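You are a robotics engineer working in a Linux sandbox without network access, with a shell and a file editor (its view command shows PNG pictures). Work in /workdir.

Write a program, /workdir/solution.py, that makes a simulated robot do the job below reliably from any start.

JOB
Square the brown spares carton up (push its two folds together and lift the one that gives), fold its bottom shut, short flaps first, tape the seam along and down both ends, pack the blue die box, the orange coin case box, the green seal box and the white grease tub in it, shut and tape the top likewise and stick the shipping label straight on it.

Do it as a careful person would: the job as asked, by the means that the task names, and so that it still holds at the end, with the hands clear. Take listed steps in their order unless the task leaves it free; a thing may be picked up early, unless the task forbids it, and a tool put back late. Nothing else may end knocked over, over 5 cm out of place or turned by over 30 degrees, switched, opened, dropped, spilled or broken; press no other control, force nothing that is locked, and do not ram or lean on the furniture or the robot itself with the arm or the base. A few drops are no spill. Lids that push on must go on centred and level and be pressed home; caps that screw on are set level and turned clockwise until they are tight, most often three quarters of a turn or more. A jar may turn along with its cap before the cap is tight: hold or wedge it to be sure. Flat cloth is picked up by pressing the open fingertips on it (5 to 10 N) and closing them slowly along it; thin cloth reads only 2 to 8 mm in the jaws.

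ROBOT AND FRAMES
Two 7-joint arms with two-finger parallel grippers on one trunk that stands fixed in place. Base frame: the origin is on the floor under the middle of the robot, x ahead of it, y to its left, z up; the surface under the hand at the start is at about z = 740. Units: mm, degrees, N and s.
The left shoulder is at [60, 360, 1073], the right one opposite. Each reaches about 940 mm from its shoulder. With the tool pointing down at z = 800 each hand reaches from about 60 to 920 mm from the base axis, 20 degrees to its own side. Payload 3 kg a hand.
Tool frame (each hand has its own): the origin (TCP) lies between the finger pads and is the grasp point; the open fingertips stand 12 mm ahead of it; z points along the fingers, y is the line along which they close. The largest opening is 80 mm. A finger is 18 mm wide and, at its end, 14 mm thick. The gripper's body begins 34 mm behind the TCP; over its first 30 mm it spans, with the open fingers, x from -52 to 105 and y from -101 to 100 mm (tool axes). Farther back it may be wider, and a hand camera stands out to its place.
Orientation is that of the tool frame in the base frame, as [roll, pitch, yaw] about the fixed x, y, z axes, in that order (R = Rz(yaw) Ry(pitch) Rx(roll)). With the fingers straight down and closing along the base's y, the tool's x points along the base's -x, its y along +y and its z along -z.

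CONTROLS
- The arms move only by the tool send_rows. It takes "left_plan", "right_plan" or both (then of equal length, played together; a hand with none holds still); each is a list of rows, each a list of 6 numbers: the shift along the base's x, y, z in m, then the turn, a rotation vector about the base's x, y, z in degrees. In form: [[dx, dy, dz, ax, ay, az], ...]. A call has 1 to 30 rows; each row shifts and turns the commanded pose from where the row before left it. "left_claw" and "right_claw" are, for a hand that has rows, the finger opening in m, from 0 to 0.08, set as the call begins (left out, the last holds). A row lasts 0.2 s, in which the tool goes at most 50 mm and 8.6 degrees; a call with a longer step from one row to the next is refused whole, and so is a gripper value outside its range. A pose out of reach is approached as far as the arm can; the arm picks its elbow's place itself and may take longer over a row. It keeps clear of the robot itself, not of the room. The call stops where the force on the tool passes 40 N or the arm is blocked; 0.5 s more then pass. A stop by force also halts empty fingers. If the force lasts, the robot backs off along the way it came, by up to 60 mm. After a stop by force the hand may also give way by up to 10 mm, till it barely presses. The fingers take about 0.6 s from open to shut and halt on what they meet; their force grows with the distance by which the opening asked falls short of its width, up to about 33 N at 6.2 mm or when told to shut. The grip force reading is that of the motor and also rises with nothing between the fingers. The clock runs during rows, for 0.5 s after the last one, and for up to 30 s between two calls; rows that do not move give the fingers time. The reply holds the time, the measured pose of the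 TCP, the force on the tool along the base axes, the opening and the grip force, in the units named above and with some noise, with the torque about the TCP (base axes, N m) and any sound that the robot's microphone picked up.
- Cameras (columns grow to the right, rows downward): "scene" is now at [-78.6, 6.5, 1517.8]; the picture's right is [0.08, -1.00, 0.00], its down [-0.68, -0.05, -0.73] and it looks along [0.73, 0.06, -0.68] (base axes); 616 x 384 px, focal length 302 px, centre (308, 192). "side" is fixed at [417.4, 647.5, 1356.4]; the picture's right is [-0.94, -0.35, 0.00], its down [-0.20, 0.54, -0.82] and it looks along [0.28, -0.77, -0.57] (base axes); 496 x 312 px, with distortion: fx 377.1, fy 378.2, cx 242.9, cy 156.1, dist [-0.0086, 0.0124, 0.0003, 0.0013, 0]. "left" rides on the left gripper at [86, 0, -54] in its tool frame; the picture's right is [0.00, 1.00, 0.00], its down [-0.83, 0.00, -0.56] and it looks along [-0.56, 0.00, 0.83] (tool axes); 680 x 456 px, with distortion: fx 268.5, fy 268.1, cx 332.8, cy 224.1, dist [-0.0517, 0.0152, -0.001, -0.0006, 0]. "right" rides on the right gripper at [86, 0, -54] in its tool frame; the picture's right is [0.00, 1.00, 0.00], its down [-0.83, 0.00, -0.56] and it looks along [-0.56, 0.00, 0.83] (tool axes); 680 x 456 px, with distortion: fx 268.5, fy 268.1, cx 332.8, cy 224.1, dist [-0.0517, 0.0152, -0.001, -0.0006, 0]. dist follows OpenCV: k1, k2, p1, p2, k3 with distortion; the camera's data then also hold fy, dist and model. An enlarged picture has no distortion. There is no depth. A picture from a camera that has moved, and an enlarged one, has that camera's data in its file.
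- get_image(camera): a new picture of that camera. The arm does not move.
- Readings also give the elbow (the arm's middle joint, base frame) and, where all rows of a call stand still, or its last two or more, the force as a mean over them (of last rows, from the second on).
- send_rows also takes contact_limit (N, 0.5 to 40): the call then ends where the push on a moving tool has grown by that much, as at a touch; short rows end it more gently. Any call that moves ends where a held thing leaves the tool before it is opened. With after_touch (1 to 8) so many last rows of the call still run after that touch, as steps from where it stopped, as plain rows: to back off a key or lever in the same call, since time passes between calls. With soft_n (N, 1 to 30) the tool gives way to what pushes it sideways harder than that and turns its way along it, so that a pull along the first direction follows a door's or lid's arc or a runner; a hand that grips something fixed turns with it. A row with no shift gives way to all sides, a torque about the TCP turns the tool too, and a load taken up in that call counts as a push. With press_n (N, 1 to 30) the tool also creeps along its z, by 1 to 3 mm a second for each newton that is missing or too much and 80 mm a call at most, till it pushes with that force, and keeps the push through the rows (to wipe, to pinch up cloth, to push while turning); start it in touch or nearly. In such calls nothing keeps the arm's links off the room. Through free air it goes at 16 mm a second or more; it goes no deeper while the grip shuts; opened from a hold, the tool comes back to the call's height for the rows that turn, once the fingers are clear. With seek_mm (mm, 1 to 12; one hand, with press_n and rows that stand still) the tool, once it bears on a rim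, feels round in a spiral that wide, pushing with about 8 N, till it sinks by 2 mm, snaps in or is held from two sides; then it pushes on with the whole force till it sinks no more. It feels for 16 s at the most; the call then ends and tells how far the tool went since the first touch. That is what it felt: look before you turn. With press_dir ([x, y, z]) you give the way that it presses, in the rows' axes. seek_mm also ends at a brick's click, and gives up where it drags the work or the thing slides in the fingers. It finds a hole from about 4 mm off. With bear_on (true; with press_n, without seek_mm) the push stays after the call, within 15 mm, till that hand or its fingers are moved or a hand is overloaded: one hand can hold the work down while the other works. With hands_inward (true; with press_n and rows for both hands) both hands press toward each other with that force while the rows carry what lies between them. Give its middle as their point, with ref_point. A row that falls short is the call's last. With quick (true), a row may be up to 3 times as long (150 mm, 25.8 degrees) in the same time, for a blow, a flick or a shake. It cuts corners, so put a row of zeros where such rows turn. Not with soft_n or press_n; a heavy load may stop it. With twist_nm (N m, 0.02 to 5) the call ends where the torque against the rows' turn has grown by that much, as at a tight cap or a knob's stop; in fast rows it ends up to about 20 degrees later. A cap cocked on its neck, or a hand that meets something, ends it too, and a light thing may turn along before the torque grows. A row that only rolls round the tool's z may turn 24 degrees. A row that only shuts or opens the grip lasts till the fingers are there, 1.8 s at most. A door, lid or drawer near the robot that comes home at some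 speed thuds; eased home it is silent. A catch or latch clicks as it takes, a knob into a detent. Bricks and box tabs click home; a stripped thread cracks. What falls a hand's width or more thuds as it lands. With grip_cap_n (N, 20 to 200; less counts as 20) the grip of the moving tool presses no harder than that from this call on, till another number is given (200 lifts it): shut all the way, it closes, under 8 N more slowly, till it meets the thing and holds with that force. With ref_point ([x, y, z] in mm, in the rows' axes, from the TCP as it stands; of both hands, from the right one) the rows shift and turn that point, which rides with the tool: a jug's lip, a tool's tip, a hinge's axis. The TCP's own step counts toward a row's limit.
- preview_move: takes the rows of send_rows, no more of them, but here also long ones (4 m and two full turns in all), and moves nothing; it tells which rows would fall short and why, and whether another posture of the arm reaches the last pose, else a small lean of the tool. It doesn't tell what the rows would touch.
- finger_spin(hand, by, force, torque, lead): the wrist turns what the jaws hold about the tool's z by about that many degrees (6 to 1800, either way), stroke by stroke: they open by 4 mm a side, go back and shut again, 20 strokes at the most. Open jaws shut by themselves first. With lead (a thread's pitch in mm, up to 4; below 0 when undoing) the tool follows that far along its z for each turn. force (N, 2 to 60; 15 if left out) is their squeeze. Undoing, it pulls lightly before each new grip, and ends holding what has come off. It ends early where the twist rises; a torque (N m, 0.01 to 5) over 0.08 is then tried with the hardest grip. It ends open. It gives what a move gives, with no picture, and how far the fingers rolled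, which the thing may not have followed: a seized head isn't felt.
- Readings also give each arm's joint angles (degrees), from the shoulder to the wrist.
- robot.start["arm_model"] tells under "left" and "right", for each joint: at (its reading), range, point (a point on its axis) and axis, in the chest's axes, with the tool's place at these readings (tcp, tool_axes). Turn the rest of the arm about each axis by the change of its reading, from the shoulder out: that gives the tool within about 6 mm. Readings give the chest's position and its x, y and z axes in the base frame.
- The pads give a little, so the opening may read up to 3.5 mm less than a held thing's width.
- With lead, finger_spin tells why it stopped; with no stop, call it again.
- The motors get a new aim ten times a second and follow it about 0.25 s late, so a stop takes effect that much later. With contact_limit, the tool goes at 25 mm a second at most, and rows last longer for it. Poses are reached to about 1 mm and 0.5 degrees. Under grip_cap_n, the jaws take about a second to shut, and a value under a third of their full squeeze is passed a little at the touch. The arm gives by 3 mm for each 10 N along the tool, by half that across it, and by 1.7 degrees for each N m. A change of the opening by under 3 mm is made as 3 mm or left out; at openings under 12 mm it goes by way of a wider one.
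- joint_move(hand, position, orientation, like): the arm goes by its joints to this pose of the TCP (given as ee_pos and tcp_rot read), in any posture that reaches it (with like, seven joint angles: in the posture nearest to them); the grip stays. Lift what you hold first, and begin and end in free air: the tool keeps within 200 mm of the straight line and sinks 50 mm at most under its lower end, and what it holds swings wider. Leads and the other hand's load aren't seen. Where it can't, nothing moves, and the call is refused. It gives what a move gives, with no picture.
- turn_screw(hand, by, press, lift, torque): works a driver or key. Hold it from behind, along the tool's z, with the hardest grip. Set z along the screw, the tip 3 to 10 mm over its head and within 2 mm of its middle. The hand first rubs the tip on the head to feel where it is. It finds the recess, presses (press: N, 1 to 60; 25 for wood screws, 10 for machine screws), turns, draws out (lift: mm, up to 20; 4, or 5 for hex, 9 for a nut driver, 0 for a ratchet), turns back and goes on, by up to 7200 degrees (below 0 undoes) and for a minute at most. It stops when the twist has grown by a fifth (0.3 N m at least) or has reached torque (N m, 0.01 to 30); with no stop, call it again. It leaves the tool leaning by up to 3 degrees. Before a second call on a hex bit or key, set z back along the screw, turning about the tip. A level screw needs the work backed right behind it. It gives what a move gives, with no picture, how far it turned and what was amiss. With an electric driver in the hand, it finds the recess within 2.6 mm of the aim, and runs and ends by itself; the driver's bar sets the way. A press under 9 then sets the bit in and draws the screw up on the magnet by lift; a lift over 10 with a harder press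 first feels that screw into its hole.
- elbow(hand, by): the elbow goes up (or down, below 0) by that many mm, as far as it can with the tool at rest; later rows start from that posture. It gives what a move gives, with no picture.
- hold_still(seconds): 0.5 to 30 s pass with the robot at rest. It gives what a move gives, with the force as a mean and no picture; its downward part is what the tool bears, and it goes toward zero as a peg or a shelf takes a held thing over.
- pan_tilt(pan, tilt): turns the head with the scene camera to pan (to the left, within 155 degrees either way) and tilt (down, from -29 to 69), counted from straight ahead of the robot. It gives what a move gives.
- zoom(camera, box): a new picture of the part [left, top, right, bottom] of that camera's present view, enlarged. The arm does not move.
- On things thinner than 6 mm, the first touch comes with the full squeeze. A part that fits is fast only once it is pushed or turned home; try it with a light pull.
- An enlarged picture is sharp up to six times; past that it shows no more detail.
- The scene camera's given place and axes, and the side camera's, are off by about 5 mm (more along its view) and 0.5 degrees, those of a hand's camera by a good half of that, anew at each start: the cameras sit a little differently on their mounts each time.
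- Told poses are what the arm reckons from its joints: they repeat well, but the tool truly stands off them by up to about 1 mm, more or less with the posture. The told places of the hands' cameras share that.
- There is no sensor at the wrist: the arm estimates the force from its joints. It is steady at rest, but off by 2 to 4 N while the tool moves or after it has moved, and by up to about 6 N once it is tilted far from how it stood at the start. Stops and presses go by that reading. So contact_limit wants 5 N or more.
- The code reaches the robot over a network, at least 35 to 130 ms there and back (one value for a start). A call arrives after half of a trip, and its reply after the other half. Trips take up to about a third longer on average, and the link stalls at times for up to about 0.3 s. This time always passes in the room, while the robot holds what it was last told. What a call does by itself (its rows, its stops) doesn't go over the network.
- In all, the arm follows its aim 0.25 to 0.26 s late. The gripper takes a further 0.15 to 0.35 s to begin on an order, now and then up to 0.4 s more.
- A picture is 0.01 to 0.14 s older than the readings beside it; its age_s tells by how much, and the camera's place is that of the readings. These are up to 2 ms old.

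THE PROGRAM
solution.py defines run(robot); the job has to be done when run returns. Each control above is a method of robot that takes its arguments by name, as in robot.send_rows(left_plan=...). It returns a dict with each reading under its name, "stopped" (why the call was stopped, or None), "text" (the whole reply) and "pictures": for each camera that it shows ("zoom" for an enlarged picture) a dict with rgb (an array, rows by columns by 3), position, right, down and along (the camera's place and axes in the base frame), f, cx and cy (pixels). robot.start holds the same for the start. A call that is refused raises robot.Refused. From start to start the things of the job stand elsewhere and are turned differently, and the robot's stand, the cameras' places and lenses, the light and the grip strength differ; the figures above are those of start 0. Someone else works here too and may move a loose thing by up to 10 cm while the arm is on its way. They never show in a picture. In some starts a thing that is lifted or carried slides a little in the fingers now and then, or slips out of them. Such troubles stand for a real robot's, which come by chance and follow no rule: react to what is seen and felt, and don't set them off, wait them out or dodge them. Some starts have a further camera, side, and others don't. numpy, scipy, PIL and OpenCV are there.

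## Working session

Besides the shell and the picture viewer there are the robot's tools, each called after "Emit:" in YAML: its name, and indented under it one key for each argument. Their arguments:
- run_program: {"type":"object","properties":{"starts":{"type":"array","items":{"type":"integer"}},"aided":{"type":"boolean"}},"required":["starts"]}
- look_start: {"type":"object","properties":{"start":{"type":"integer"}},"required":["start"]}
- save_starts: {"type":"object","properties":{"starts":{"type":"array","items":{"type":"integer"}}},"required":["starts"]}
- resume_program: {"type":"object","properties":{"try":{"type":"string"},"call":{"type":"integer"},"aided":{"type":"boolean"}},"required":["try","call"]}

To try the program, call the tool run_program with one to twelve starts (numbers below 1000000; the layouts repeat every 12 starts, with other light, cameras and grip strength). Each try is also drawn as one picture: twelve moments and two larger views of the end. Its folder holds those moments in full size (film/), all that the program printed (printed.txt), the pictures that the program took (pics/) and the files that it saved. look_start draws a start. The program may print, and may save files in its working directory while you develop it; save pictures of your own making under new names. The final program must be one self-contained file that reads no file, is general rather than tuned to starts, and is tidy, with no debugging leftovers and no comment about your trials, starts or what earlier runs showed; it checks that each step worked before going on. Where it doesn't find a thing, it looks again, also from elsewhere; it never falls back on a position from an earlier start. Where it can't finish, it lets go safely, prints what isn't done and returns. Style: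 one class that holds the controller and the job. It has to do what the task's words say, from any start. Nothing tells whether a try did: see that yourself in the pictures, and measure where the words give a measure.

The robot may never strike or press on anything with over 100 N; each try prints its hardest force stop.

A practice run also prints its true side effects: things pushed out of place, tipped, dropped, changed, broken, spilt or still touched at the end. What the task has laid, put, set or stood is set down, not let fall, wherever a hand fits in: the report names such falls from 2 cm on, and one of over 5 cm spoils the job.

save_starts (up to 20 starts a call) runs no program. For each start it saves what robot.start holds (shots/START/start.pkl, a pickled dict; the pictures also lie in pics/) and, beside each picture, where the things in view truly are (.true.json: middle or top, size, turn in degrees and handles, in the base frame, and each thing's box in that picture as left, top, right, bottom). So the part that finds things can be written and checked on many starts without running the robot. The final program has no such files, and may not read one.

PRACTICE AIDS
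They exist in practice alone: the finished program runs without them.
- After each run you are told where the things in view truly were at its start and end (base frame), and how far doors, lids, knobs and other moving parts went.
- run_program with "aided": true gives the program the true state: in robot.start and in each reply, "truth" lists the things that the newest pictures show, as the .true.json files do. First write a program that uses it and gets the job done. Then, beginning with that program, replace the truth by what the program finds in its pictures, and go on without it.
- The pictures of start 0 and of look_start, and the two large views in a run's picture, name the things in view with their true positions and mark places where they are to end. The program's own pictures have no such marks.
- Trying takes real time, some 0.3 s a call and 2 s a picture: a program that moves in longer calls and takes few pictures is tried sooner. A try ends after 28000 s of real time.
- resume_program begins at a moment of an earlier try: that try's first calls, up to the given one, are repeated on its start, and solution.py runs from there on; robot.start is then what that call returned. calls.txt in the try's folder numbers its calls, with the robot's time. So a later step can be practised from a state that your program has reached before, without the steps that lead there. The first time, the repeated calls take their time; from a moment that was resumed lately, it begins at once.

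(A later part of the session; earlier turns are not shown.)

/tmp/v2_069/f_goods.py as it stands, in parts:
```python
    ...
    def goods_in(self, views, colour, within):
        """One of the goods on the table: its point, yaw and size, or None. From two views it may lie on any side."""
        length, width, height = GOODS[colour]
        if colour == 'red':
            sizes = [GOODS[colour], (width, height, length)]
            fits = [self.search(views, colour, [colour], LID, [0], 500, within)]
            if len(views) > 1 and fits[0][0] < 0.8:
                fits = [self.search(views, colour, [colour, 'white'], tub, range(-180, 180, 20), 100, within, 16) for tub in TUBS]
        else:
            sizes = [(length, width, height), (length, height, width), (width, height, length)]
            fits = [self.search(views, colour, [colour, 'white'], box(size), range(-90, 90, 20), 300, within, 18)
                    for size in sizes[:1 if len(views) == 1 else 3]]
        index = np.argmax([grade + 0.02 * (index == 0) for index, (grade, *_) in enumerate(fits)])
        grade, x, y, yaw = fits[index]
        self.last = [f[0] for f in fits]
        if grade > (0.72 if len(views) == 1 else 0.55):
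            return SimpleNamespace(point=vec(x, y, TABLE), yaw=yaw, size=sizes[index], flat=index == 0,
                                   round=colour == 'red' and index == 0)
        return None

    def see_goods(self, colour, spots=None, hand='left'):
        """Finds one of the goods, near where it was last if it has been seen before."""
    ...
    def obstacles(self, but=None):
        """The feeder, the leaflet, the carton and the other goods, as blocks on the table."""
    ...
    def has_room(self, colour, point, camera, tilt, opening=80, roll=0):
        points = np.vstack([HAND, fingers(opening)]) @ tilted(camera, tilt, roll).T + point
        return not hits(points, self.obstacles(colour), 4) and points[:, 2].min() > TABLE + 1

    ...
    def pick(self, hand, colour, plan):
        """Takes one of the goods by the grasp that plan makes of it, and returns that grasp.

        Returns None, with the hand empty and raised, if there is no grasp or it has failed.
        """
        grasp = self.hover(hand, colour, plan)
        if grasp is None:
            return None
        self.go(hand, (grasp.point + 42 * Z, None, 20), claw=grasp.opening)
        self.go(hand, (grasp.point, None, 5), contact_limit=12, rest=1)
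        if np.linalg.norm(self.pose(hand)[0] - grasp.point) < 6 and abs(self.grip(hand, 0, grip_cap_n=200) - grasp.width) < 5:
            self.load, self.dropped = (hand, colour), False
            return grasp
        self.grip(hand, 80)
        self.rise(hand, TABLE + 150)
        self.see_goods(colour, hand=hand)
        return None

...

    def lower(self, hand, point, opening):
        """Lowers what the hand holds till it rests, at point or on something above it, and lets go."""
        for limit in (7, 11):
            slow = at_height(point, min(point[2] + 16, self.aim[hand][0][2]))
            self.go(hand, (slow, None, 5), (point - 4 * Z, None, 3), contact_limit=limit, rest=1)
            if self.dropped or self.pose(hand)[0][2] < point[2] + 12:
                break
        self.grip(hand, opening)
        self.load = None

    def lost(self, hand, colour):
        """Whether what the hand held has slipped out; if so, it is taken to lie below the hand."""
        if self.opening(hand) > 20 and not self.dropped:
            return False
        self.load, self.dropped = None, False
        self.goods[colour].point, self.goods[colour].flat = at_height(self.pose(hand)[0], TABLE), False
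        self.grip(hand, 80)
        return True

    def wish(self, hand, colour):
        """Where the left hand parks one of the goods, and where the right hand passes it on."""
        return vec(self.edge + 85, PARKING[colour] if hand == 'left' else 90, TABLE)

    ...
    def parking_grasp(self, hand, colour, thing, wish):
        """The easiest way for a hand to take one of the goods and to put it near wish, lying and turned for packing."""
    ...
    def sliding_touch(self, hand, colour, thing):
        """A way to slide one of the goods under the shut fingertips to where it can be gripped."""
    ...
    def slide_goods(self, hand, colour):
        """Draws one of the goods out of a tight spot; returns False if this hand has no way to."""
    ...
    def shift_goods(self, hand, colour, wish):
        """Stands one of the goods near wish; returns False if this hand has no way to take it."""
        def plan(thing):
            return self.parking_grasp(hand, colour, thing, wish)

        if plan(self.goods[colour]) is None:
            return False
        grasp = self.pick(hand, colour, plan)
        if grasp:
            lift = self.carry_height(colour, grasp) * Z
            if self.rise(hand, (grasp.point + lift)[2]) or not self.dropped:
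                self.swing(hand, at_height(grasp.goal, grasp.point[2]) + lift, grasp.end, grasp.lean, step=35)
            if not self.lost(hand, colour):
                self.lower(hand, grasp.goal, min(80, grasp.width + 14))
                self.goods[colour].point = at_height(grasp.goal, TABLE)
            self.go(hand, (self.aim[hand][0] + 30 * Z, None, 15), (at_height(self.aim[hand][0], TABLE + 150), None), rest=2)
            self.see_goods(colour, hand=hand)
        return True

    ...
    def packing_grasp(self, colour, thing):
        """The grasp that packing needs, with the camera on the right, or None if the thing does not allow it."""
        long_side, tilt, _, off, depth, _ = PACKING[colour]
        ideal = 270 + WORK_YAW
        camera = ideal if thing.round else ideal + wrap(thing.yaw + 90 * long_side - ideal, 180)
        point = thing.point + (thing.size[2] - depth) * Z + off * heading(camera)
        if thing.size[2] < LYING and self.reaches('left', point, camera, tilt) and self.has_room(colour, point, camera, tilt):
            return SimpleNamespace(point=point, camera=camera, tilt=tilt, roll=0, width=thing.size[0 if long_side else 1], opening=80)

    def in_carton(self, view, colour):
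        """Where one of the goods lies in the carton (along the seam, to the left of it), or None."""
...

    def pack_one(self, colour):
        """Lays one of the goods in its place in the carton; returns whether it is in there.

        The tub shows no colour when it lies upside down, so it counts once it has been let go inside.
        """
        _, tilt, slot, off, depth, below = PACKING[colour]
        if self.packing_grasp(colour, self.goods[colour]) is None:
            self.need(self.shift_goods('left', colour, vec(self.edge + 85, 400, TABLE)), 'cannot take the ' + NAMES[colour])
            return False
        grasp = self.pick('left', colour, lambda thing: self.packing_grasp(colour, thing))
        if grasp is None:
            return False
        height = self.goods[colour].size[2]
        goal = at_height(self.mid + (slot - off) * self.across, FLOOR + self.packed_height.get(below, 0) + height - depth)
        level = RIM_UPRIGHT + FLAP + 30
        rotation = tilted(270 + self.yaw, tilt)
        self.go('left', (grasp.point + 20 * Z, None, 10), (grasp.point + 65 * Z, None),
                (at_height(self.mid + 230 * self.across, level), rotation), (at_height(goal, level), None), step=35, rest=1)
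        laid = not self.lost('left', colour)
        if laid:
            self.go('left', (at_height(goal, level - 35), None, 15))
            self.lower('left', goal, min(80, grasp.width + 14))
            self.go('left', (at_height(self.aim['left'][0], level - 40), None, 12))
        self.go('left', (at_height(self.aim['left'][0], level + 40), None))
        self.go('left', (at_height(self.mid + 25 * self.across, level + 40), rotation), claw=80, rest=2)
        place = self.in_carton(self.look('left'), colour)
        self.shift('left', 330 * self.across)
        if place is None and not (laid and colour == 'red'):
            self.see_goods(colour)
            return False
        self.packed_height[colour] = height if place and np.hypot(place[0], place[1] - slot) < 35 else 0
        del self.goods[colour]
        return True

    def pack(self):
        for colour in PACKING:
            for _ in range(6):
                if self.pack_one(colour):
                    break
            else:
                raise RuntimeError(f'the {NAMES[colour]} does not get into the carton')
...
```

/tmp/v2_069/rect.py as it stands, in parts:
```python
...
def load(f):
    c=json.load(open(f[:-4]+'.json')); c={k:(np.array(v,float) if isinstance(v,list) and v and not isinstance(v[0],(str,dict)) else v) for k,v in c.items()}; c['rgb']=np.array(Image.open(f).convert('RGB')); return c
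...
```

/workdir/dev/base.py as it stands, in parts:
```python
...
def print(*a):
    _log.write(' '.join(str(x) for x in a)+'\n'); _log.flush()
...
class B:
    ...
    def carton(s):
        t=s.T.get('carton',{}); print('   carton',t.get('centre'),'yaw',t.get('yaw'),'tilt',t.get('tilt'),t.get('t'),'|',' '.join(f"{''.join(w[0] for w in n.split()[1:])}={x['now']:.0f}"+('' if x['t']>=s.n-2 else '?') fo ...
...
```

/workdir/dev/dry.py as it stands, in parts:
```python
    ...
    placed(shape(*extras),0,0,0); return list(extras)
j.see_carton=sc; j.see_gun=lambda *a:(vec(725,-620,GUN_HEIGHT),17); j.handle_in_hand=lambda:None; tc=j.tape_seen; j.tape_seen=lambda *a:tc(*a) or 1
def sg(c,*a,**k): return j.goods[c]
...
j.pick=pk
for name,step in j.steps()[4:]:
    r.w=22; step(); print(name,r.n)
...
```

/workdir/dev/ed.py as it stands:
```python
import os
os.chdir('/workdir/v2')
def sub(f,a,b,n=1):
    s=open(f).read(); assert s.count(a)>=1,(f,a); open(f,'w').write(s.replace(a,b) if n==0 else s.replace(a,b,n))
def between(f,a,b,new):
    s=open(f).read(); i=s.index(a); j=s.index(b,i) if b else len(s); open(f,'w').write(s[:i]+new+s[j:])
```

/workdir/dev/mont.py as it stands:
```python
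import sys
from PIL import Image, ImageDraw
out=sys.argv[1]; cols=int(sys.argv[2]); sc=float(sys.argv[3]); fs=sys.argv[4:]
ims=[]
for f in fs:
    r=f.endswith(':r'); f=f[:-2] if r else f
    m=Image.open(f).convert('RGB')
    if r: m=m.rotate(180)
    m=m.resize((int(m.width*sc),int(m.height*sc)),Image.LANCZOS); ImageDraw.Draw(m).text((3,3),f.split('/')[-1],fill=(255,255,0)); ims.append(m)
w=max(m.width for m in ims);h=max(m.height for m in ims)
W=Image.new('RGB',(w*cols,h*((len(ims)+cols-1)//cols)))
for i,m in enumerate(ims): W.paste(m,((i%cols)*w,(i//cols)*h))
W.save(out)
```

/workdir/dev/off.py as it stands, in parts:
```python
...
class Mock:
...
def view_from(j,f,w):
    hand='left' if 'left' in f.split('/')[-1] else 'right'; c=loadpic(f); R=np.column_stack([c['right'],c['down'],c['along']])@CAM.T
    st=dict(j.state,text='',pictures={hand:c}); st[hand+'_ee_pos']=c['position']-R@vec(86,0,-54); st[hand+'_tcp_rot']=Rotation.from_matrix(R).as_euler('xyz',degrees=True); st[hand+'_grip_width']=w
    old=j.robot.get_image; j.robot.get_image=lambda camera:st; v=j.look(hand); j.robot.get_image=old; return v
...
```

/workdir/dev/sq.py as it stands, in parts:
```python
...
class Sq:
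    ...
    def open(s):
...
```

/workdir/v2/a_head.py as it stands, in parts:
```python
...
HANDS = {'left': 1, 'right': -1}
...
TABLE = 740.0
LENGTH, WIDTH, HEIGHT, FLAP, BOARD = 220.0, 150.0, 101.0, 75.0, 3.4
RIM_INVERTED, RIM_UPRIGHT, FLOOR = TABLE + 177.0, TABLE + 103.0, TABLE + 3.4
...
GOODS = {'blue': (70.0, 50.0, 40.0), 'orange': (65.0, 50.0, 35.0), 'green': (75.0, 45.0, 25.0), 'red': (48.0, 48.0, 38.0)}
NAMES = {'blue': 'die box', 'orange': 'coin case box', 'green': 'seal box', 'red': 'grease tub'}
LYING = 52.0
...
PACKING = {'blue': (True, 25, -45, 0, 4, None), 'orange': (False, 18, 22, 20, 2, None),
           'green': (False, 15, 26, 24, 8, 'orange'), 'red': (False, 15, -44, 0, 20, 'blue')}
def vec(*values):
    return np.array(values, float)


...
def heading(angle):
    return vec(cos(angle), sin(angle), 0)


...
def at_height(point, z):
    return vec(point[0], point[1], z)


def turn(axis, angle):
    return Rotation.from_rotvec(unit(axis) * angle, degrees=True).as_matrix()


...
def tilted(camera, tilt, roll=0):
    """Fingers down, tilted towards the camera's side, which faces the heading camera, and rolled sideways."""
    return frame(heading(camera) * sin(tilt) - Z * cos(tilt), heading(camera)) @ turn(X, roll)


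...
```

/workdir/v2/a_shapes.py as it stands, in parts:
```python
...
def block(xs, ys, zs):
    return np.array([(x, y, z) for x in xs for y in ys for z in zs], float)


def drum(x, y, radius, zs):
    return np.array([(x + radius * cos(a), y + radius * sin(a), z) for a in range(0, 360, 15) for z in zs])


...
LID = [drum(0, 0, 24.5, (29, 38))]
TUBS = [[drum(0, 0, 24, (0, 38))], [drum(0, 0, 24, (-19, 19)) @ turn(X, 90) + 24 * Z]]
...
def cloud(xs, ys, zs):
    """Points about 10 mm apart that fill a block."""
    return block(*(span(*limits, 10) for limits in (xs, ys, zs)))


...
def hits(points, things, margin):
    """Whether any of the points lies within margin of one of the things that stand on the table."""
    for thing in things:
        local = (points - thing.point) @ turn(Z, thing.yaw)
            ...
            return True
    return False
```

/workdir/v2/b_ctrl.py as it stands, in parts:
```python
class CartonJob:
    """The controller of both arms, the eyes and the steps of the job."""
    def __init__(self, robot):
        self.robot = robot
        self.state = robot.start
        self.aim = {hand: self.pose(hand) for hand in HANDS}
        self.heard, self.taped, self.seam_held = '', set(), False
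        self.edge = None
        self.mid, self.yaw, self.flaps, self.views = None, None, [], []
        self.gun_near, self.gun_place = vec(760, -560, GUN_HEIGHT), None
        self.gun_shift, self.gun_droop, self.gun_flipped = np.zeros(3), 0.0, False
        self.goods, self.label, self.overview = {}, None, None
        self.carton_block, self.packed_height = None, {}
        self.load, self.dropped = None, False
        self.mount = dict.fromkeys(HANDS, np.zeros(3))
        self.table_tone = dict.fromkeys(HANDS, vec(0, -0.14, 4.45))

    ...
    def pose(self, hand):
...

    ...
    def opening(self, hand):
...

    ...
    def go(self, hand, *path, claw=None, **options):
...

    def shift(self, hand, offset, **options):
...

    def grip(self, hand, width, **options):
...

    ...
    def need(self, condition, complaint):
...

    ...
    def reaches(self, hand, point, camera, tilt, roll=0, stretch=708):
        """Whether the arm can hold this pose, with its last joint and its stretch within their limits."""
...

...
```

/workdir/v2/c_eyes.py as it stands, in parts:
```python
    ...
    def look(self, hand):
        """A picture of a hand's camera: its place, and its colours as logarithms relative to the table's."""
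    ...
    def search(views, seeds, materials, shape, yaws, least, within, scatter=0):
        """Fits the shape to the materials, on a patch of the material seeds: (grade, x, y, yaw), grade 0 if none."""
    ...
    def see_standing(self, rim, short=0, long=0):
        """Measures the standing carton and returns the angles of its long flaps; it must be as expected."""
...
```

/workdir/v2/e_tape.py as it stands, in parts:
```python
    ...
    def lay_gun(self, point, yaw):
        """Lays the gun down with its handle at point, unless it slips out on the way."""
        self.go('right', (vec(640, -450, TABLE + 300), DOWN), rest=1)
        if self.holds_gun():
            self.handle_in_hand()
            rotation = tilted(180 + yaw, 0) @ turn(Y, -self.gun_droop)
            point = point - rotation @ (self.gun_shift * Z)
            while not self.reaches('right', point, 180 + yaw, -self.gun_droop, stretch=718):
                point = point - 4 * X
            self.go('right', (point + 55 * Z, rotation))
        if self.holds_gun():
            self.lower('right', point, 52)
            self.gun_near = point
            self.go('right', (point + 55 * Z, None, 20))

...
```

View /workdir/runs/071_start30/film.png

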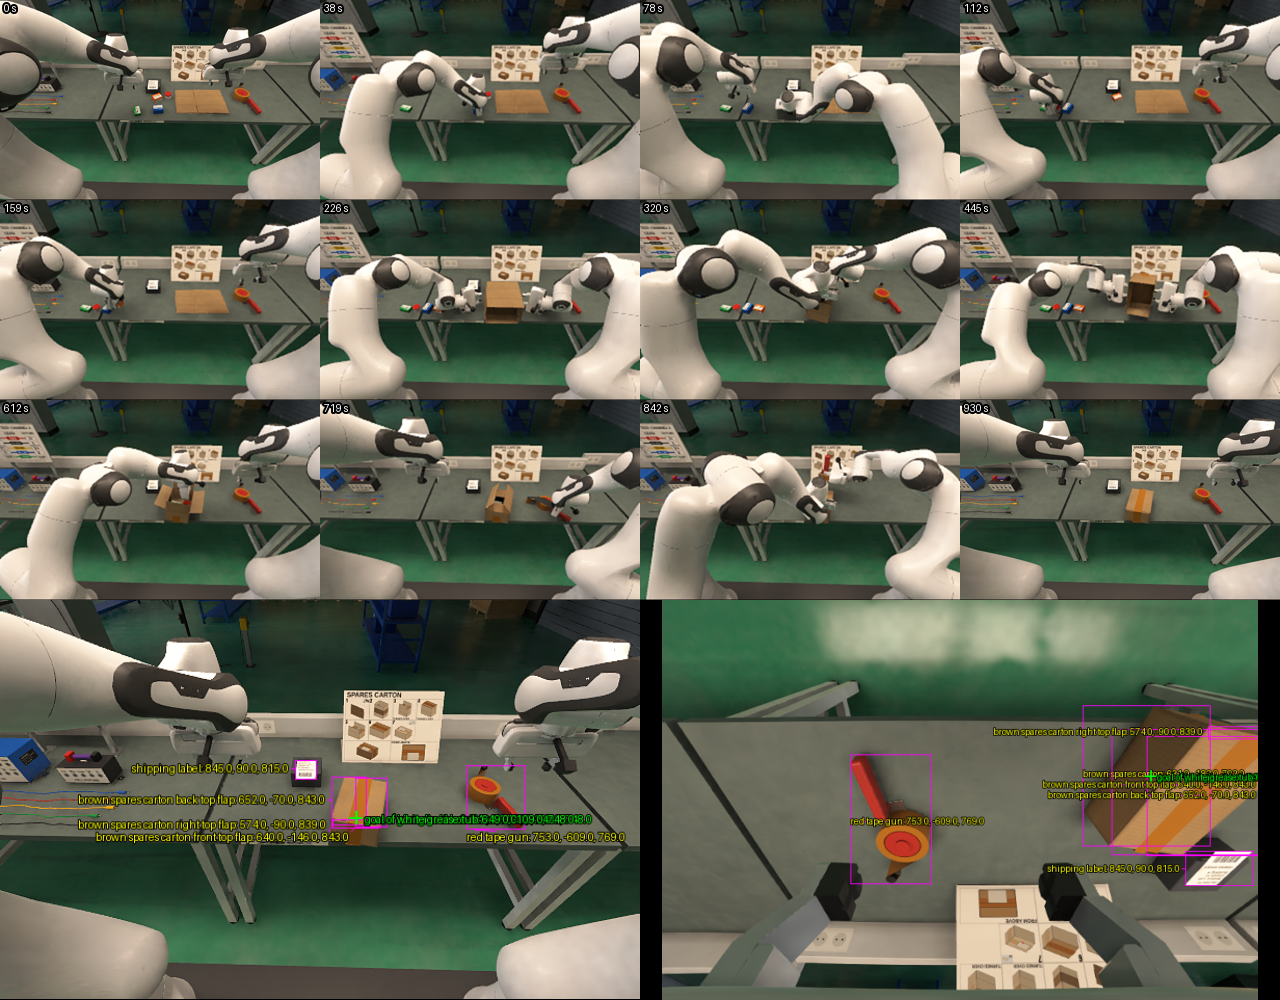

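```bash
cd /workdir; python3 - <<'E'
exec(open('/workdir/dev/ed.py').read())
between('f_goods.py','    def sliding_touch(','    def slide_goods(','''    def sliding_touch(self, hand, colour, thing):
        """A way to slide one of the goods under the shut fingertips to where it can be gripped."""
        length, width, height = thing.size
        others = self.obstacles(colour)
        outline = drum(0, 0, 24, (1,)) if thing.round else cloud((-length / 2, length / 2), (-width / 2, width / 2), (1, 1))
        outline = outline @ turn(Z, thing.yaw).T + thing.point
        postures = sorted(itertools.product(range(-45, 405, 15), (0, 15, -15, 30, -28, 45, 58), (0, -15, 15, -28, 28)),
                          key=lambda p: 0.15 * abs(p[0] - 190) + abs(p[1]) + abs(p[2]))
        directions = 180, 155, 205, 168, 192, 130, 230, 105, 255, 270, 90
        for (near_end, stretch), distance, direction in itertools.product(((False, 708), (True, 720)), (70, 100, 45, 150), directions):
            offset = distance * heading(direction)
            moved = SimpleNamespace(**{**vars(thing), 'point': thing.point + offset})
            if (moved.point[0] < self.edge + 50 or any(hits(outline + offset * share, others, -2) for share in (0.4, 0.7))
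                    or hits(outline + offset, others, 3)
                    or not any(self.parking_grasp(other, colour, moved, self.wish(other, colour)) for other in HANDS)):
                continue
            spot = -5 * heading(direction)
            if near_end:
                inset = np.multiply(thing.size, 0.5) - 11
                spot = turn(Z, thing.yaw) @ (inset * heading(direction - thing.yaw))
            for camera, tilt, roll in postures:
                tips = block((-9, 9), (-14, 14), (12,)) @ tilted(camera, tilt, roll).T
                lowest = tips[tips[:, 2] < tips[:, 2].min() + 0.1].mean(axis=0)
                point = thing.point + spot + (height - 3) * Z - lowest
                if all(self.reaches(hand, p, camera, tilt, roll, stretch) and self.has_room(colour, p, camera, tilt, 0, roll)
                       for p in (point, point + offset / 2, point + offset)):
                    return SimpleNamespace(point=point, camera=camera, tilt=tilt, roll=roll, offset=offset)
        return None

''')
E
cat > dev/far.py <<'E'
exec(open('/workdir/dev/off.py').read())
j=CartonJob(Mock(10)); st=pickle.load(open('/workdir/runs/069_start34/cp1.pkl','rb')); vars(j).update(st)
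j.overview=view_from(j,sorted(glob.glob('/workdir/runs/069_start34/pics/*_left.png'))[2],80)
for c,p in dict(blue=(635,400),orange=(635,319),red=(636,482)).items(): j.goods[c].point=vec(*p,TABLE)
g=j.goods['green']
for p,yaw in (((946,119),-8),((965,150),-8),((985,160),-8),((970,200),70),((950,-110),20),((975,-90),90),((960,260),45)):
    g.point=vec(*p,TABLE); g.yaw=yaw
    for h in HANDS:
        t=time.time(); a=j.parking_grasp(h,'green',g,j.wish(h,'green')); b=j.sliding_touch(h,'green',g)
        print(p,h,a and (a.camera,a.tilt),b and (b.point,b.camera,b.tilt,b.roll,b.offset,round(j.stretch(h,b.point,b.camera,b.tilt,b.roll))),'%.1fs'%(time.time()-t))
E
python3 dev/far.py
```

```text
(946, 119) left None None 4.1s
(946, 119) right None None 4.0s
(965, 150) left None None 5.0s
(965, 150) right None None 4.9s
(985, 160) left None None 4.3s
(985, 160) right None None 4.2s
(970, 200) left None None 6.0s
(970, 200) right None None 4.9s
(950, -110) left None None 0.5s
(950, -110) right None None 0.6s
(975, -90) left None None 0.2s
(975, -90) right None None 0.2s
(960, 260) left None (array([944.3, 246.6, 781.4]), 210, -28, 28, array([-70.,   0.,   0.]), 719) 10.7s
(960, 260) right None None 13.9s
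```

```bash
cd /workdir; sed -i 's/(True, 720)/(True, 717)/' v2/f_goods.py; dev/lg 069_start26 7 all | sed -n '/#23[5-9] /,/^== 8/p' | grep -v ' swing \| hover \| rise ' | cut -c1-150 | head -80
```

```text
  see red [634.8 480. ] 7  g 0.97 err [ 0.8 -1. ]  
#238 523s pick l[635 481 800] w80 
#239 525s pick l[635 480 757] w80 
#240 528s pick l[635 480 758] w45 
   !! 241 ['stopped in row 7 (left hand): the held thing left the tool
#241 529s pack_one l[649 409 846] w0 
#242 531s lost l[649 409 846] w80 
#243 533s pack_one l[649 409 988] w80 
#244 536s pack_one l[650 -83 987] w80 
  in carton red None (array([-136.5,  573.9]), [730.0, 798.0], 87, 1)
#246 539s pack_one l[737 235 988] w80 
  see red [659.8 485.3] -186 (48.0, 38.0, 48.0) g 0.64 0.74 err [-2.2  2.3]  tilt 87
  see red [661.  483.6] -13 (48.0, 38.0, 48.0) g 0.67 0.77 err [-1.   0.6]  tilt 87
#256 552s pick l[661 483 811] w80 
#257 554s pick l[661 484 768] w80 
#258 556s pick l[661 484 768] w38 
   !! 259 ['stopped in row 18 (left hand): the held thing left the tool
#259 560s pack_one l[695  80 948] w0 thud
#260 562s lost l[694  79 948] w80 
#261 563s pack_one l[694  80 988] w80 
#262 565s pack_one l[650 -82 988] w80 
  in carton red None (array([  2.7, 185.8]), [734.0, 793.0], 87, -90)
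#264 567s pack_one l[736 235 989] w80 
  see red [694.   70.3] -110 (48.0, 38.0, 48.0) g 0.80 0.88 err [-1.  -1.7]  tilt 87
  see red [693.3  78. ] 13 (48.0, 38.0, 48.0) g 0.58 0.60 err [-1.7  6. ]  tilt 87
  see red [693.8  73.6] -138  g 0.67 0.68 err [-1.2  1.6]  tilt 87
  see red [693.3  77.4] 14 (48.0, 38.0, 48.0) g 0.59 0.62 err [-1.7  5.4]  tilt 87
  see red [692.8  73.7] -134  g 0.67 0.67 err [-2.2  1.7]  tilt 87
  see red [693.2  75.9] -1 (48.0, 38.0, 48.0) g 0.59 0.62 err [-1.8  3.9]  tilt 87
  see red [693.4  73.8] -13 (48.0, 38.0, 48.0) g 0.65 0.69 err [-1.6  1.8]  tilt 87
#305 620s pick l[694  74 811] F[0 2 4] w80 
#306 623s pick l[696  74 770] e[2.3 0.6 1.8] F[2 2 4] w80 
#307 625s pick l[696  74 769] e[2.4 0.6 1.4] F[1 3 5] w47 
#308 628s pick l[697  75 770] e[3.4 1.3 2.2] w80 
  see red [694.3  67.7] -157  g 0.76 0.78 err [-0.7  0.7]  tilt 87
  see red [695.3  66.7] -105 (48.0, 38.0, 48.0) g 0.68 0.76 err [ 0.3 -0.3]  tilt 87
#319 645s pick l[697  66 810] e[ 2.  -0.4  0. ] w80 
#320 647s pick l[697  66 767] w80 
#321 649s pick l[697  66 767] w38 
#322 653s pack_one l[ 634 -150  947] w38 
#323 654s pack_one l[ 635 -149  912] e[ 2.3 -0.2 -1.1] w38 
#324 659s lower l[ 635 -150  830] w38 
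#325 660s lower l[ 632 -150  830] w38 
#326 662s lower l[ 632 -149  829] w52 
#327 664s pack_one l[ 632 -149  907] w52 
#328 665s pack_one l[ 632 -149  987] w52 
#329 666s pack_one l[650 -82 987] w80 
  in carton red None (array([  5.2, -79.8]), [779.0, 838.0], 85, -65)
#331 668s pack_one l[737 237 987] w80 
#332 672s home l[ 519  271 1080] w80 r[ 519 -490 1080] w80 
#333 674s home l[ 625   78 1003] w80 r[ 624 -291 1004] w80 
  carton [ 633.  -130.4] -18.3 [ -77.4 -107.8   -2.5] grade 0.87 err u -2.8 v 2.9 yaw -0.3
   carton [611.0, -207.0, 792.0] yaw 162.0 tilt 90 335 | bbf=90? fbf=90 lbf=90 rbf=90? btf=-83 ftf=-74 lw=87 rw=87
== 8 fold the top shut @335 674s
```

```bash
cd /workdir; dev/lg 069_start25 7 all | sed -n '/#24[0-9] /,/in carton green/p' | grep -v ' swing \| hover \| rise ' | cut -c1-150 | head -40
```

```text
#240 542s pick l[673 301 772] w80 
#241 544s pick l[672 301 772] w50 
   !! 242 ['stopped in row 14 (left hand): the held thing left the tool
#242 547s pack_one l[726  35 947] w21 thud
#243 549s lost l[725  35 947] w80 
#244 550s pack_one l[726  35 988] w80 
#245 551s pack_one l[694 -83 988] w80 
  in carton orange None (array([  1.5, 212.3]), [740.0, 775.0], 0, 89)
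#247 554s pack_one l[780 235 988] w80 
  see orange [744.9  96.1] 74  g 0.97 0.80 0.57 err [-0.1 -1.9] 0 
  see orange [743.1  98.6] 74  g 0.98 err [-1.9  0.6] 0 
#255 563s pick l[743  98 802] w80 
#256 565s pick l[743  98 760] F[1 1 4] w80 
#257 567s pick l[743  99 759] w65 
#260 573s lower l[678 369 760] w65 
#261 575s lower l[678 369 760] w79 
#262 577s shift_goods l[678 369 890] w79 
  see orange [679.9 369. ] 76  g 0.95 err [-0.1 -0. ] 0 
  see orange [681.2 368.3] 76  g 1.00 err [ 1.2 -0.7] -0 
#268 584s pick l[676 349 815] w79 
#269 587s pick l[676 349 772] w79 
#270 588s pick l[676 349 772] w50 
#271 593s pack_one l[ 688 -104  948] w50 
#272 594s pack_one l[ 689 -104  913] w50 
#274 600s lower l[ 690 -104  818] w50 
#275 601s lower l[ 690 -104  817] F[ 0 -2  4] w50 
#276 603s lower l[ 690 -104  817] w64 
#277 605s pack_one l[ 688 -104  906] w64 
#278 606s pack_one l[ 689 -104  986] e[-0.7 -0.1 -2.4] w64 
#279 607s pack_one l[694 -83 986] w80 
  in carton orange [ 8.2 20.8] (array([ 0.9, 23.6]), [743.0, 778.0], 0, -89)
#281 610s pack_one l[780 236 987] w80 
  see green [682.3 560.2] 76  g 1.00 err [ 1.3 -0.8] -0 
#286 616s pick l[676 536 798] w80 
#287 618s pick l[675 536 756] w80 
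#288 620s pick l[676 537 756] w44 
#289 626s pack_one l[ 687 -104  947] w44 
#290 627s pack_one l[ 688 -105  912] w44 
#291 630s lower l[ 688 -105  857] w44 
#292 633s lower l[ 688 -105  837] w44 
```

```bash
cd /workdir; ls -d runs/*start11 | tr '\n' ' '; for b in 054 056; do dev/sm $b | sed 's/[59]:c+[0-9/]*//g; s/L u.*//; s/[0-9]:[a-z]*g0\.[0-9]*\(x[0-9]\)\?//g' | tr -s ' ' | cut -c1-170; done; grep 'in carton' runs/069_start25/log.txt; dev/lg 069_start25 6 | grep -A1 '  carton \[' | cut -c1-150| head -8
```

```text
runs/055_start11 0: FAIL@5 RuntimeError: the tape is not on
1: FAIL@5 RuntimeError: the tape is not on
3: 1:green>100 FAIL@3 RuntimeError: the carton does not stand as it should
10: 1:#56SLIP 1:#94OOR FAIL@5 RuntimeError: the tape is not on
12: FAIL@10 RuntimeError: cannot find the label
13: 4:#119OOR 
14: 1:#20SLIP 1:orange>115 7:green>155 
15: 1:#19SLIP 1:orange>55 
16: 5:c-100/80x2 5:near end 0 True 5:c-100/80 FAIL@5 RuntimeError: the tape does not go on
17: 
18: 
19: 
20: 
21: 1:red>45 1:red>52 1:#69SLIP 1:red>117 5:#150SLIP 5:gun>95x2 7:#276SLIP in carton red None (ar 7:red>189 7:red-tilt 180x2 7:#294SLIP in carton red None (ar 7:red>63 7:
22: 1:#57SLIP 1:green>396 1:red>72 5:near end 0 False 
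23: FAIL@5 RuntimeError: the gun is not seen in the hand
  in carton blue [ 17.4 -29.6] (array([  1. , -45.8]), [743.0, 787.0], 3, 0)
  in carton orange None (array([  1.5, 212.3]), [740.0, 775.0], 0, 89)
  in carton orange [ 8.2 20.8] (array([ 0.9, 23.6]), [743.0, 778.0], 0, -89)
  in carton green [-3.7 41.5] (array([ 0.3, 25.5]), [778.0, 854.0], 54, -90)
  in carton red [  3.2 -43.6] (array([  0.5, -43.8]), [784.0, 825.0], 3, 89)
  carton [ 687.8 -108.4] -15.3 [-1.8 10.4 -2.7] grade 0.94 err u -4.3 v 0.4 yaw -0.3
   carton [672.0, -184.0, 792.0] yaw 165.0 tilt 90 208 | bbf=90 fbf=90 lbf=90? rbf=90? lw=88 rw=88
  carton [ 688.  -106.6] -15.2 [-71.3 -78.8  -1.6] grade 0.95 err u -3.4 v 1.5 yaw -0.2
   carton [671.0, -183.0, 792.0] yaw 165.0 tilt 90 216 | bbf=90 fbf=90 lbf=90? rbf=90? btf=-73 ftf=-73 lw=88 rw=88
== 7 pack the goods @216 498s
--
  carton [ 683.9 -121.6] -15.0 [-77.1 -81.7  -1.7] grade 0.93 err u -3.5 v 1.5 yaw -0.0
   carton [667.0, -198.0, 792.0] yaw 165.0 tilt 90 318 | bbf=90? fbf=90 lbf=90 rbf=90? btf=-79 ftf=-73 lw=88 rw=88
```

```bash
cd /workdir; python3 - <<'E'
import glob,json,numpy as np
for f in sorted(glob.glob('/workdir/runs/069_start25/pics/*_left.png')):
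    c=json.load(open(f[:-4]+'.json')); p=np.array(c['position'])
    if p[1]<-100: print(f.split('/')[-1],p)
E
```

```text
277_left.png [ 681.3 -135.  1073. ]
291_left.png [ 678.2 -145.4 1065.3]
326_left.png [ 678.4 -144.3 1065.2]
344_left.png [ 677.6 -147.7 1062.8]
361_left.png [ 677.7 -148.4 1061.6]
```

```bash
cd /workdir; rm -f /tmp/m.png; P=runs/069_start25/pics; python3 dev/mont.py /tmp/m.png 2 0.8 $P/277_left.png $P/326_left.png $P/344_left.png $P/361_left.png
```

```text
(no output)
```

View /tmp/m.png

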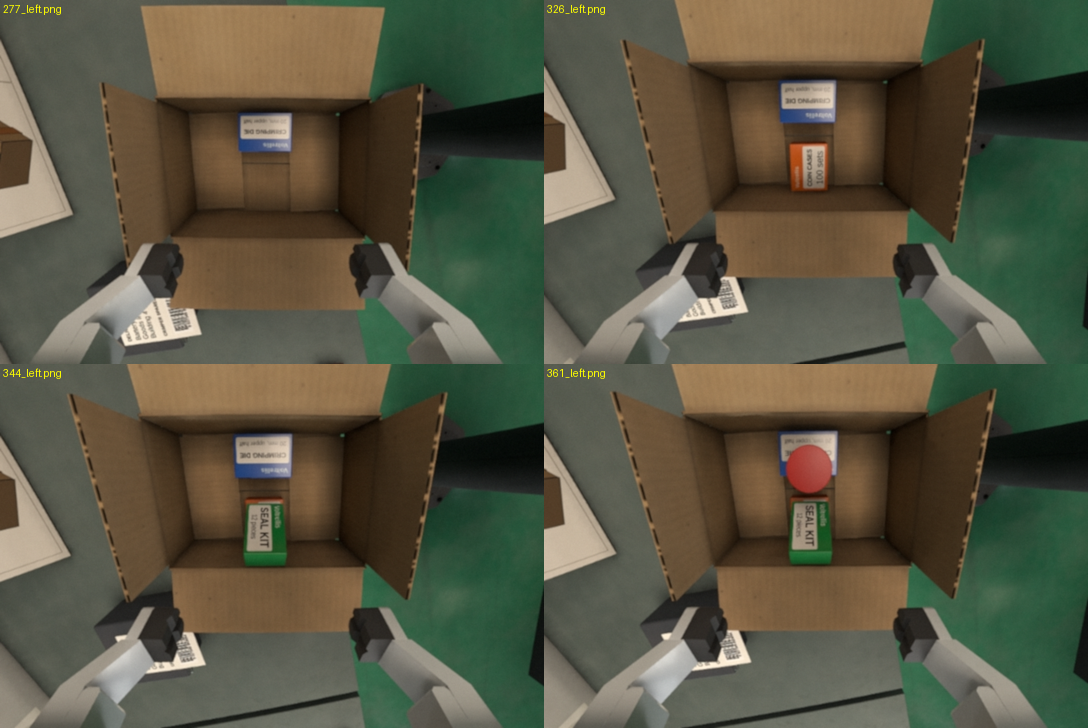

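```bash
cd /workdir; python3 - <<'E'
import glob,re
for d in sorted(glob.glob('runs/0[56][4569]_start*')):
    try: L=open(d+'/log.txt').read().split('\n')
    except: continue
    t0=None
    for i,l in enumerate(L):
        if re.match(r'#\d+ \d+s (pick|grip_gun) ',l): t0=int(l.split()[1][:-1])
        if 'left the tool' in l:
            n=L[i+1].split()
            if n and n[0][0]=='#': print(d[5:],int(n[1][:-1])-t0,'s',' '.join(n[2:])[:60])
E
```

```text
054_start10 2 s rise l[816 162 818] w20
055_start0 71 s lower r[ 840 -536 800] w0
055_start11 3 s swing l[632 319 818] w40
055_start11 5 s lay_tape r[ 700 -461 927] w0
055_start11 70 s lay_gun r[ 776 -541 827] w0
056_start14 3 s swing l[630 320 788] w40
056_start15 2 s rise l[592 238 788] w27
056_start21 3 s swing r[700 37 856] w0
056_start21 3 s swing r[ 700 -479 809] w0
056_start21 4 s pack_one l[700 147 936] w0 thud
056_start21 2 s pack_one l[733 236 877] w18
056_start22 5 s swing l[632 562 818] w1
069_start24 3 s pack_one l[673 250 908] w0
069_start24 3 s pack_one l[680 198 920] w0 thud
069_start24 7 s roll r[ 740 -349 1031] w0 thud
069_start25 1 s rise l[770 -52 822] w34
069_start25 3 s pack_one l[726 35 947] w21 thud
069_start26 1 s pack_one l[649 409 846] w0
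069_start26 4 s pack_one l[695 80 948] w0 thud
069_start27 3 s pack_one l[668 268 895] w17
069_start27 3 s swing r[ 724 -505 808] w0
069_start30 7 s roll r[ 730 -372 1026] w0 thud
069_start31 3 s swing l[660 449 787] w0
069_start31 2 s rise l[757 52 857] w21
069_start31 3 s swing l[629 155 822] w35
069_start31 3 s swing r[ 700 -486 809] w0
069_start32 3 s swing r[801 -8 819] w23
069_start32 2 s rise r[ 719 -582 800] w0
069_start33 3 s swing r[ 701 -480 809] w0
```

```bash
cd /workdir; python3 - <<'E'
exec(open('/workdir/dev/ed.py').read())
between('f_goods.py',"        if colour == 'red':\n            sizes","        else:\n            sizes","""        if colour == 'red':
            sizes = [GOODS[colour]] * 3
            fits = [self.search(views, colour, [colour], LID, [0], 500, within)]
            if len(views) > 1 and fits[0][0] < 0.8:
                fits = [(0,)] + [self.search(views, colour, [colour, 'white'], tub, range(-180, 180, 20), 100, within, 16)
                                 for tub in TUBS]
""")
sub('f_goods.py','''        grade, x, y, yaw = fits[index]
        self.last = [f[0] for f in fits]
        if grade > (0.72 if len(views) == 1 else 0.55):
            return SimpleNamespace(point=vec(x, y, TABLE), yaw=yaw, size=sizes[index], flat=index == 0,
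                                   round=colour == 'red' and index == 0)
        return None
''','''        grade, *place = fits[index]
        self.last = [f[0] for f in fits]
        if grade > (0.72 if len(views) == 1 else 0.5):
            return SimpleNamespace(point=at_height(place, TABLE), yaw=place[2], size=sizes[index], flat=index == 0,
                                   round=colour == 'red')
        return None
''')
sub('f_goods.py','''        if np.linalg.norm(self.pose(hand)[0] - grasp.point) < 6 and abs(self.grip(hand, 0, grip_cap_n=200) - grasp.width) < 5:
''','''        slack = 14 if self.goods[colour].round else 5
        if np.linalg.norm(self.pose(hand)[0] - grasp.point) < 6 and abs(self.grip(hand, 0, grip_cap_n=200) - grasp.width) < slack:
''')
between('f_goods.py','    def lower(','    def lost(','''    def lower(self, hand, point):
        """Lowers what the hand holds till it rests; returns False if it has met something well above point."""
        for limit in (7, 11):
            slow = at_height(point, min(point[2] + 16, self.aim[hand][0][2]))
            self.go(hand, (slow, None, 5), (point - 4 * Z, None, 3), contact_limit=limit, rest=1)
            if self.dropped or self.pose(hand)[0][2] < point[2] + 12:
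                return True
        return False

    def release(self, hand, play=15):
        self.grip(hand, min(80, max(self.opening(hand) + play, 52)))
        self.load = None

''')
sub('f_goods.py','''                self.lower(hand, grasp.goal, min(80, grasp.width + 14))
''','''                self.lower(hand, grasp.goal)
                self.release(hand)
''')
sub('e_tape.py','''            self.lower('right', point, 52)
''','''            self.lower('right', point)
            self.release('right')
''')
sub('f_goods.py','def release(self, hand, play=15):','def release(self, hand):')
sub('f_goods.py','self.opening(hand) + play','self.opening(hand) + 15')
between('f_goods.py','    def pack_one(',None,'''    def pack_one(self, colour):
        """Lays one of the goods in its place in the carton; returns whether it is in there.

        If its way down is blocked, it is put back on the table once, for another look at the carton. The tub shows
        no colour when it lies upside down, so it counts as packed once it has been let go inside.
        """
        _, tilt, slot, off, depth, below = PACKING[colour]
        if self.packing_grasp(colour, self.goods[colour]) is None:
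            self.need(self.shift_goods('left', colour, vec(self.edge + 85, 400, TABLE)), 'cannot take the ' + NAMES[colour])
            return False
        grasp = self.pick('left', colour, lambda thing: self.packing_grasp(colour, thing))
        if grasp is None:
            return False
        height = self.goods[colour].size[2]
        goal = at_height(self.mid + (slot - off) * self.across, FLOOR + self.packed_height.get(below, 0) + height - depth)
        level, rotation = RIM_UPRIGHT + FLAP + 30, tilted(270 + self.yaw, tilt)
        way = [(grasp.point + 65 * Z, self.aim['left'][1]), (at_height(self.mid + 230 * self.across, level), rotation),
               (at_height(goal, level), rotation)]
        self.go('left', (grasp.point + 20 * Z, None, 10), *way, step=35, rest=1)
        laid = not self.lost('left', colour)
        if laid:
            self.go('left', (at_height(goal, level - 35), None, 15))
            if not self.lower('left', goal) and colour not in self.blocked:
                self.blocked.add(colour)
                self.go('left', (*way[2], 12), *way[1::-1], step=35, rest=1)
                laid = False
                if not self.lost('left', colour):
                    self.lower('left', grasp.point)
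            self.release('left')
            self.go('left', (at_height(self.aim['left'][0], level - 40), None, 12))
        self.go('left', (at_height(self.aim['left'][0], level + 40), None))
        self.go('left', (at_height(self.mid + 25 * self.across, level + 40), rotation), claw=80, rest=2)
        place = self.in_carton(self.look('left'), colour)
        self.shift('left', 330 * self.across)
        if place is None and not (laid and colour == 'red'):
            self.see_goods(colour)
            return False
        self.packed_height[colour] = height if place and np.hypot(place[0], place[1] - slot) < 35 else 0
        del self.goods[colour]
        return True

    def pack(self):
        """Packs the goods one by one, and measures the carton anew whenever one has not gone straight in."""
        for colour in PACKING:
            for _ in range(8):
                if self.pack_one(colour):
                    break
                self.see_standing(RIM_UPRIGHT, 0, min(self.flaps))
            else:
                raise RuntimeError(f'the {NAMES[colour]} does not get into the carton')
        self.see_standing(RIM_UPRIGHT, 0, min(self.flaps))
''')
sub('f_goods.py','''        if thing.size[2] < LYING and self.reaches('left', point, camera, tilt) and self.has_room(colour, point, camera, tilt):
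''','''        ready = thing.size[2] < LYING and (thing.point - self.mid) @ self.across > 300
        if ready and self.reaches('left', point, camera, tilt) and self.has_room(colour, point, camera, tilt):
''')
sub('b_ctrl.py','self.carton_block, self.packed_height = None, {}','self.carton_block, self.packed_height, self.blocked = None, {}, set()')
E
v2/go 7 9 069_start26
```

```text
/workdir/runs/069_start26/cp7.pkl call 182
```

```bash
cd /workdir; sed -i 's/j.handle_in_hand=lambda:None/j.handle_in_hand=lambda:True/; s/^for name,step in j.steps()\[4:\]:/j.listen=lambda k:j.taped.add(k) or True\nfor name,step in j.steps()[4:]:/' dev/dry.py; timeout 500 python3 dev/dry.py 2>&1 | tail -12; v2/go
```

```text
<string>:338: UserWarning: Gimbal lock detected. Setting third angle to zero since it is not possible to uniquely determine all angles.
fold the bottom shut 14
tape the bottom 52
turn the carton upright 65
pack the goods 127
fold the top shut 141
tape the top 179
stick the label on 200
```

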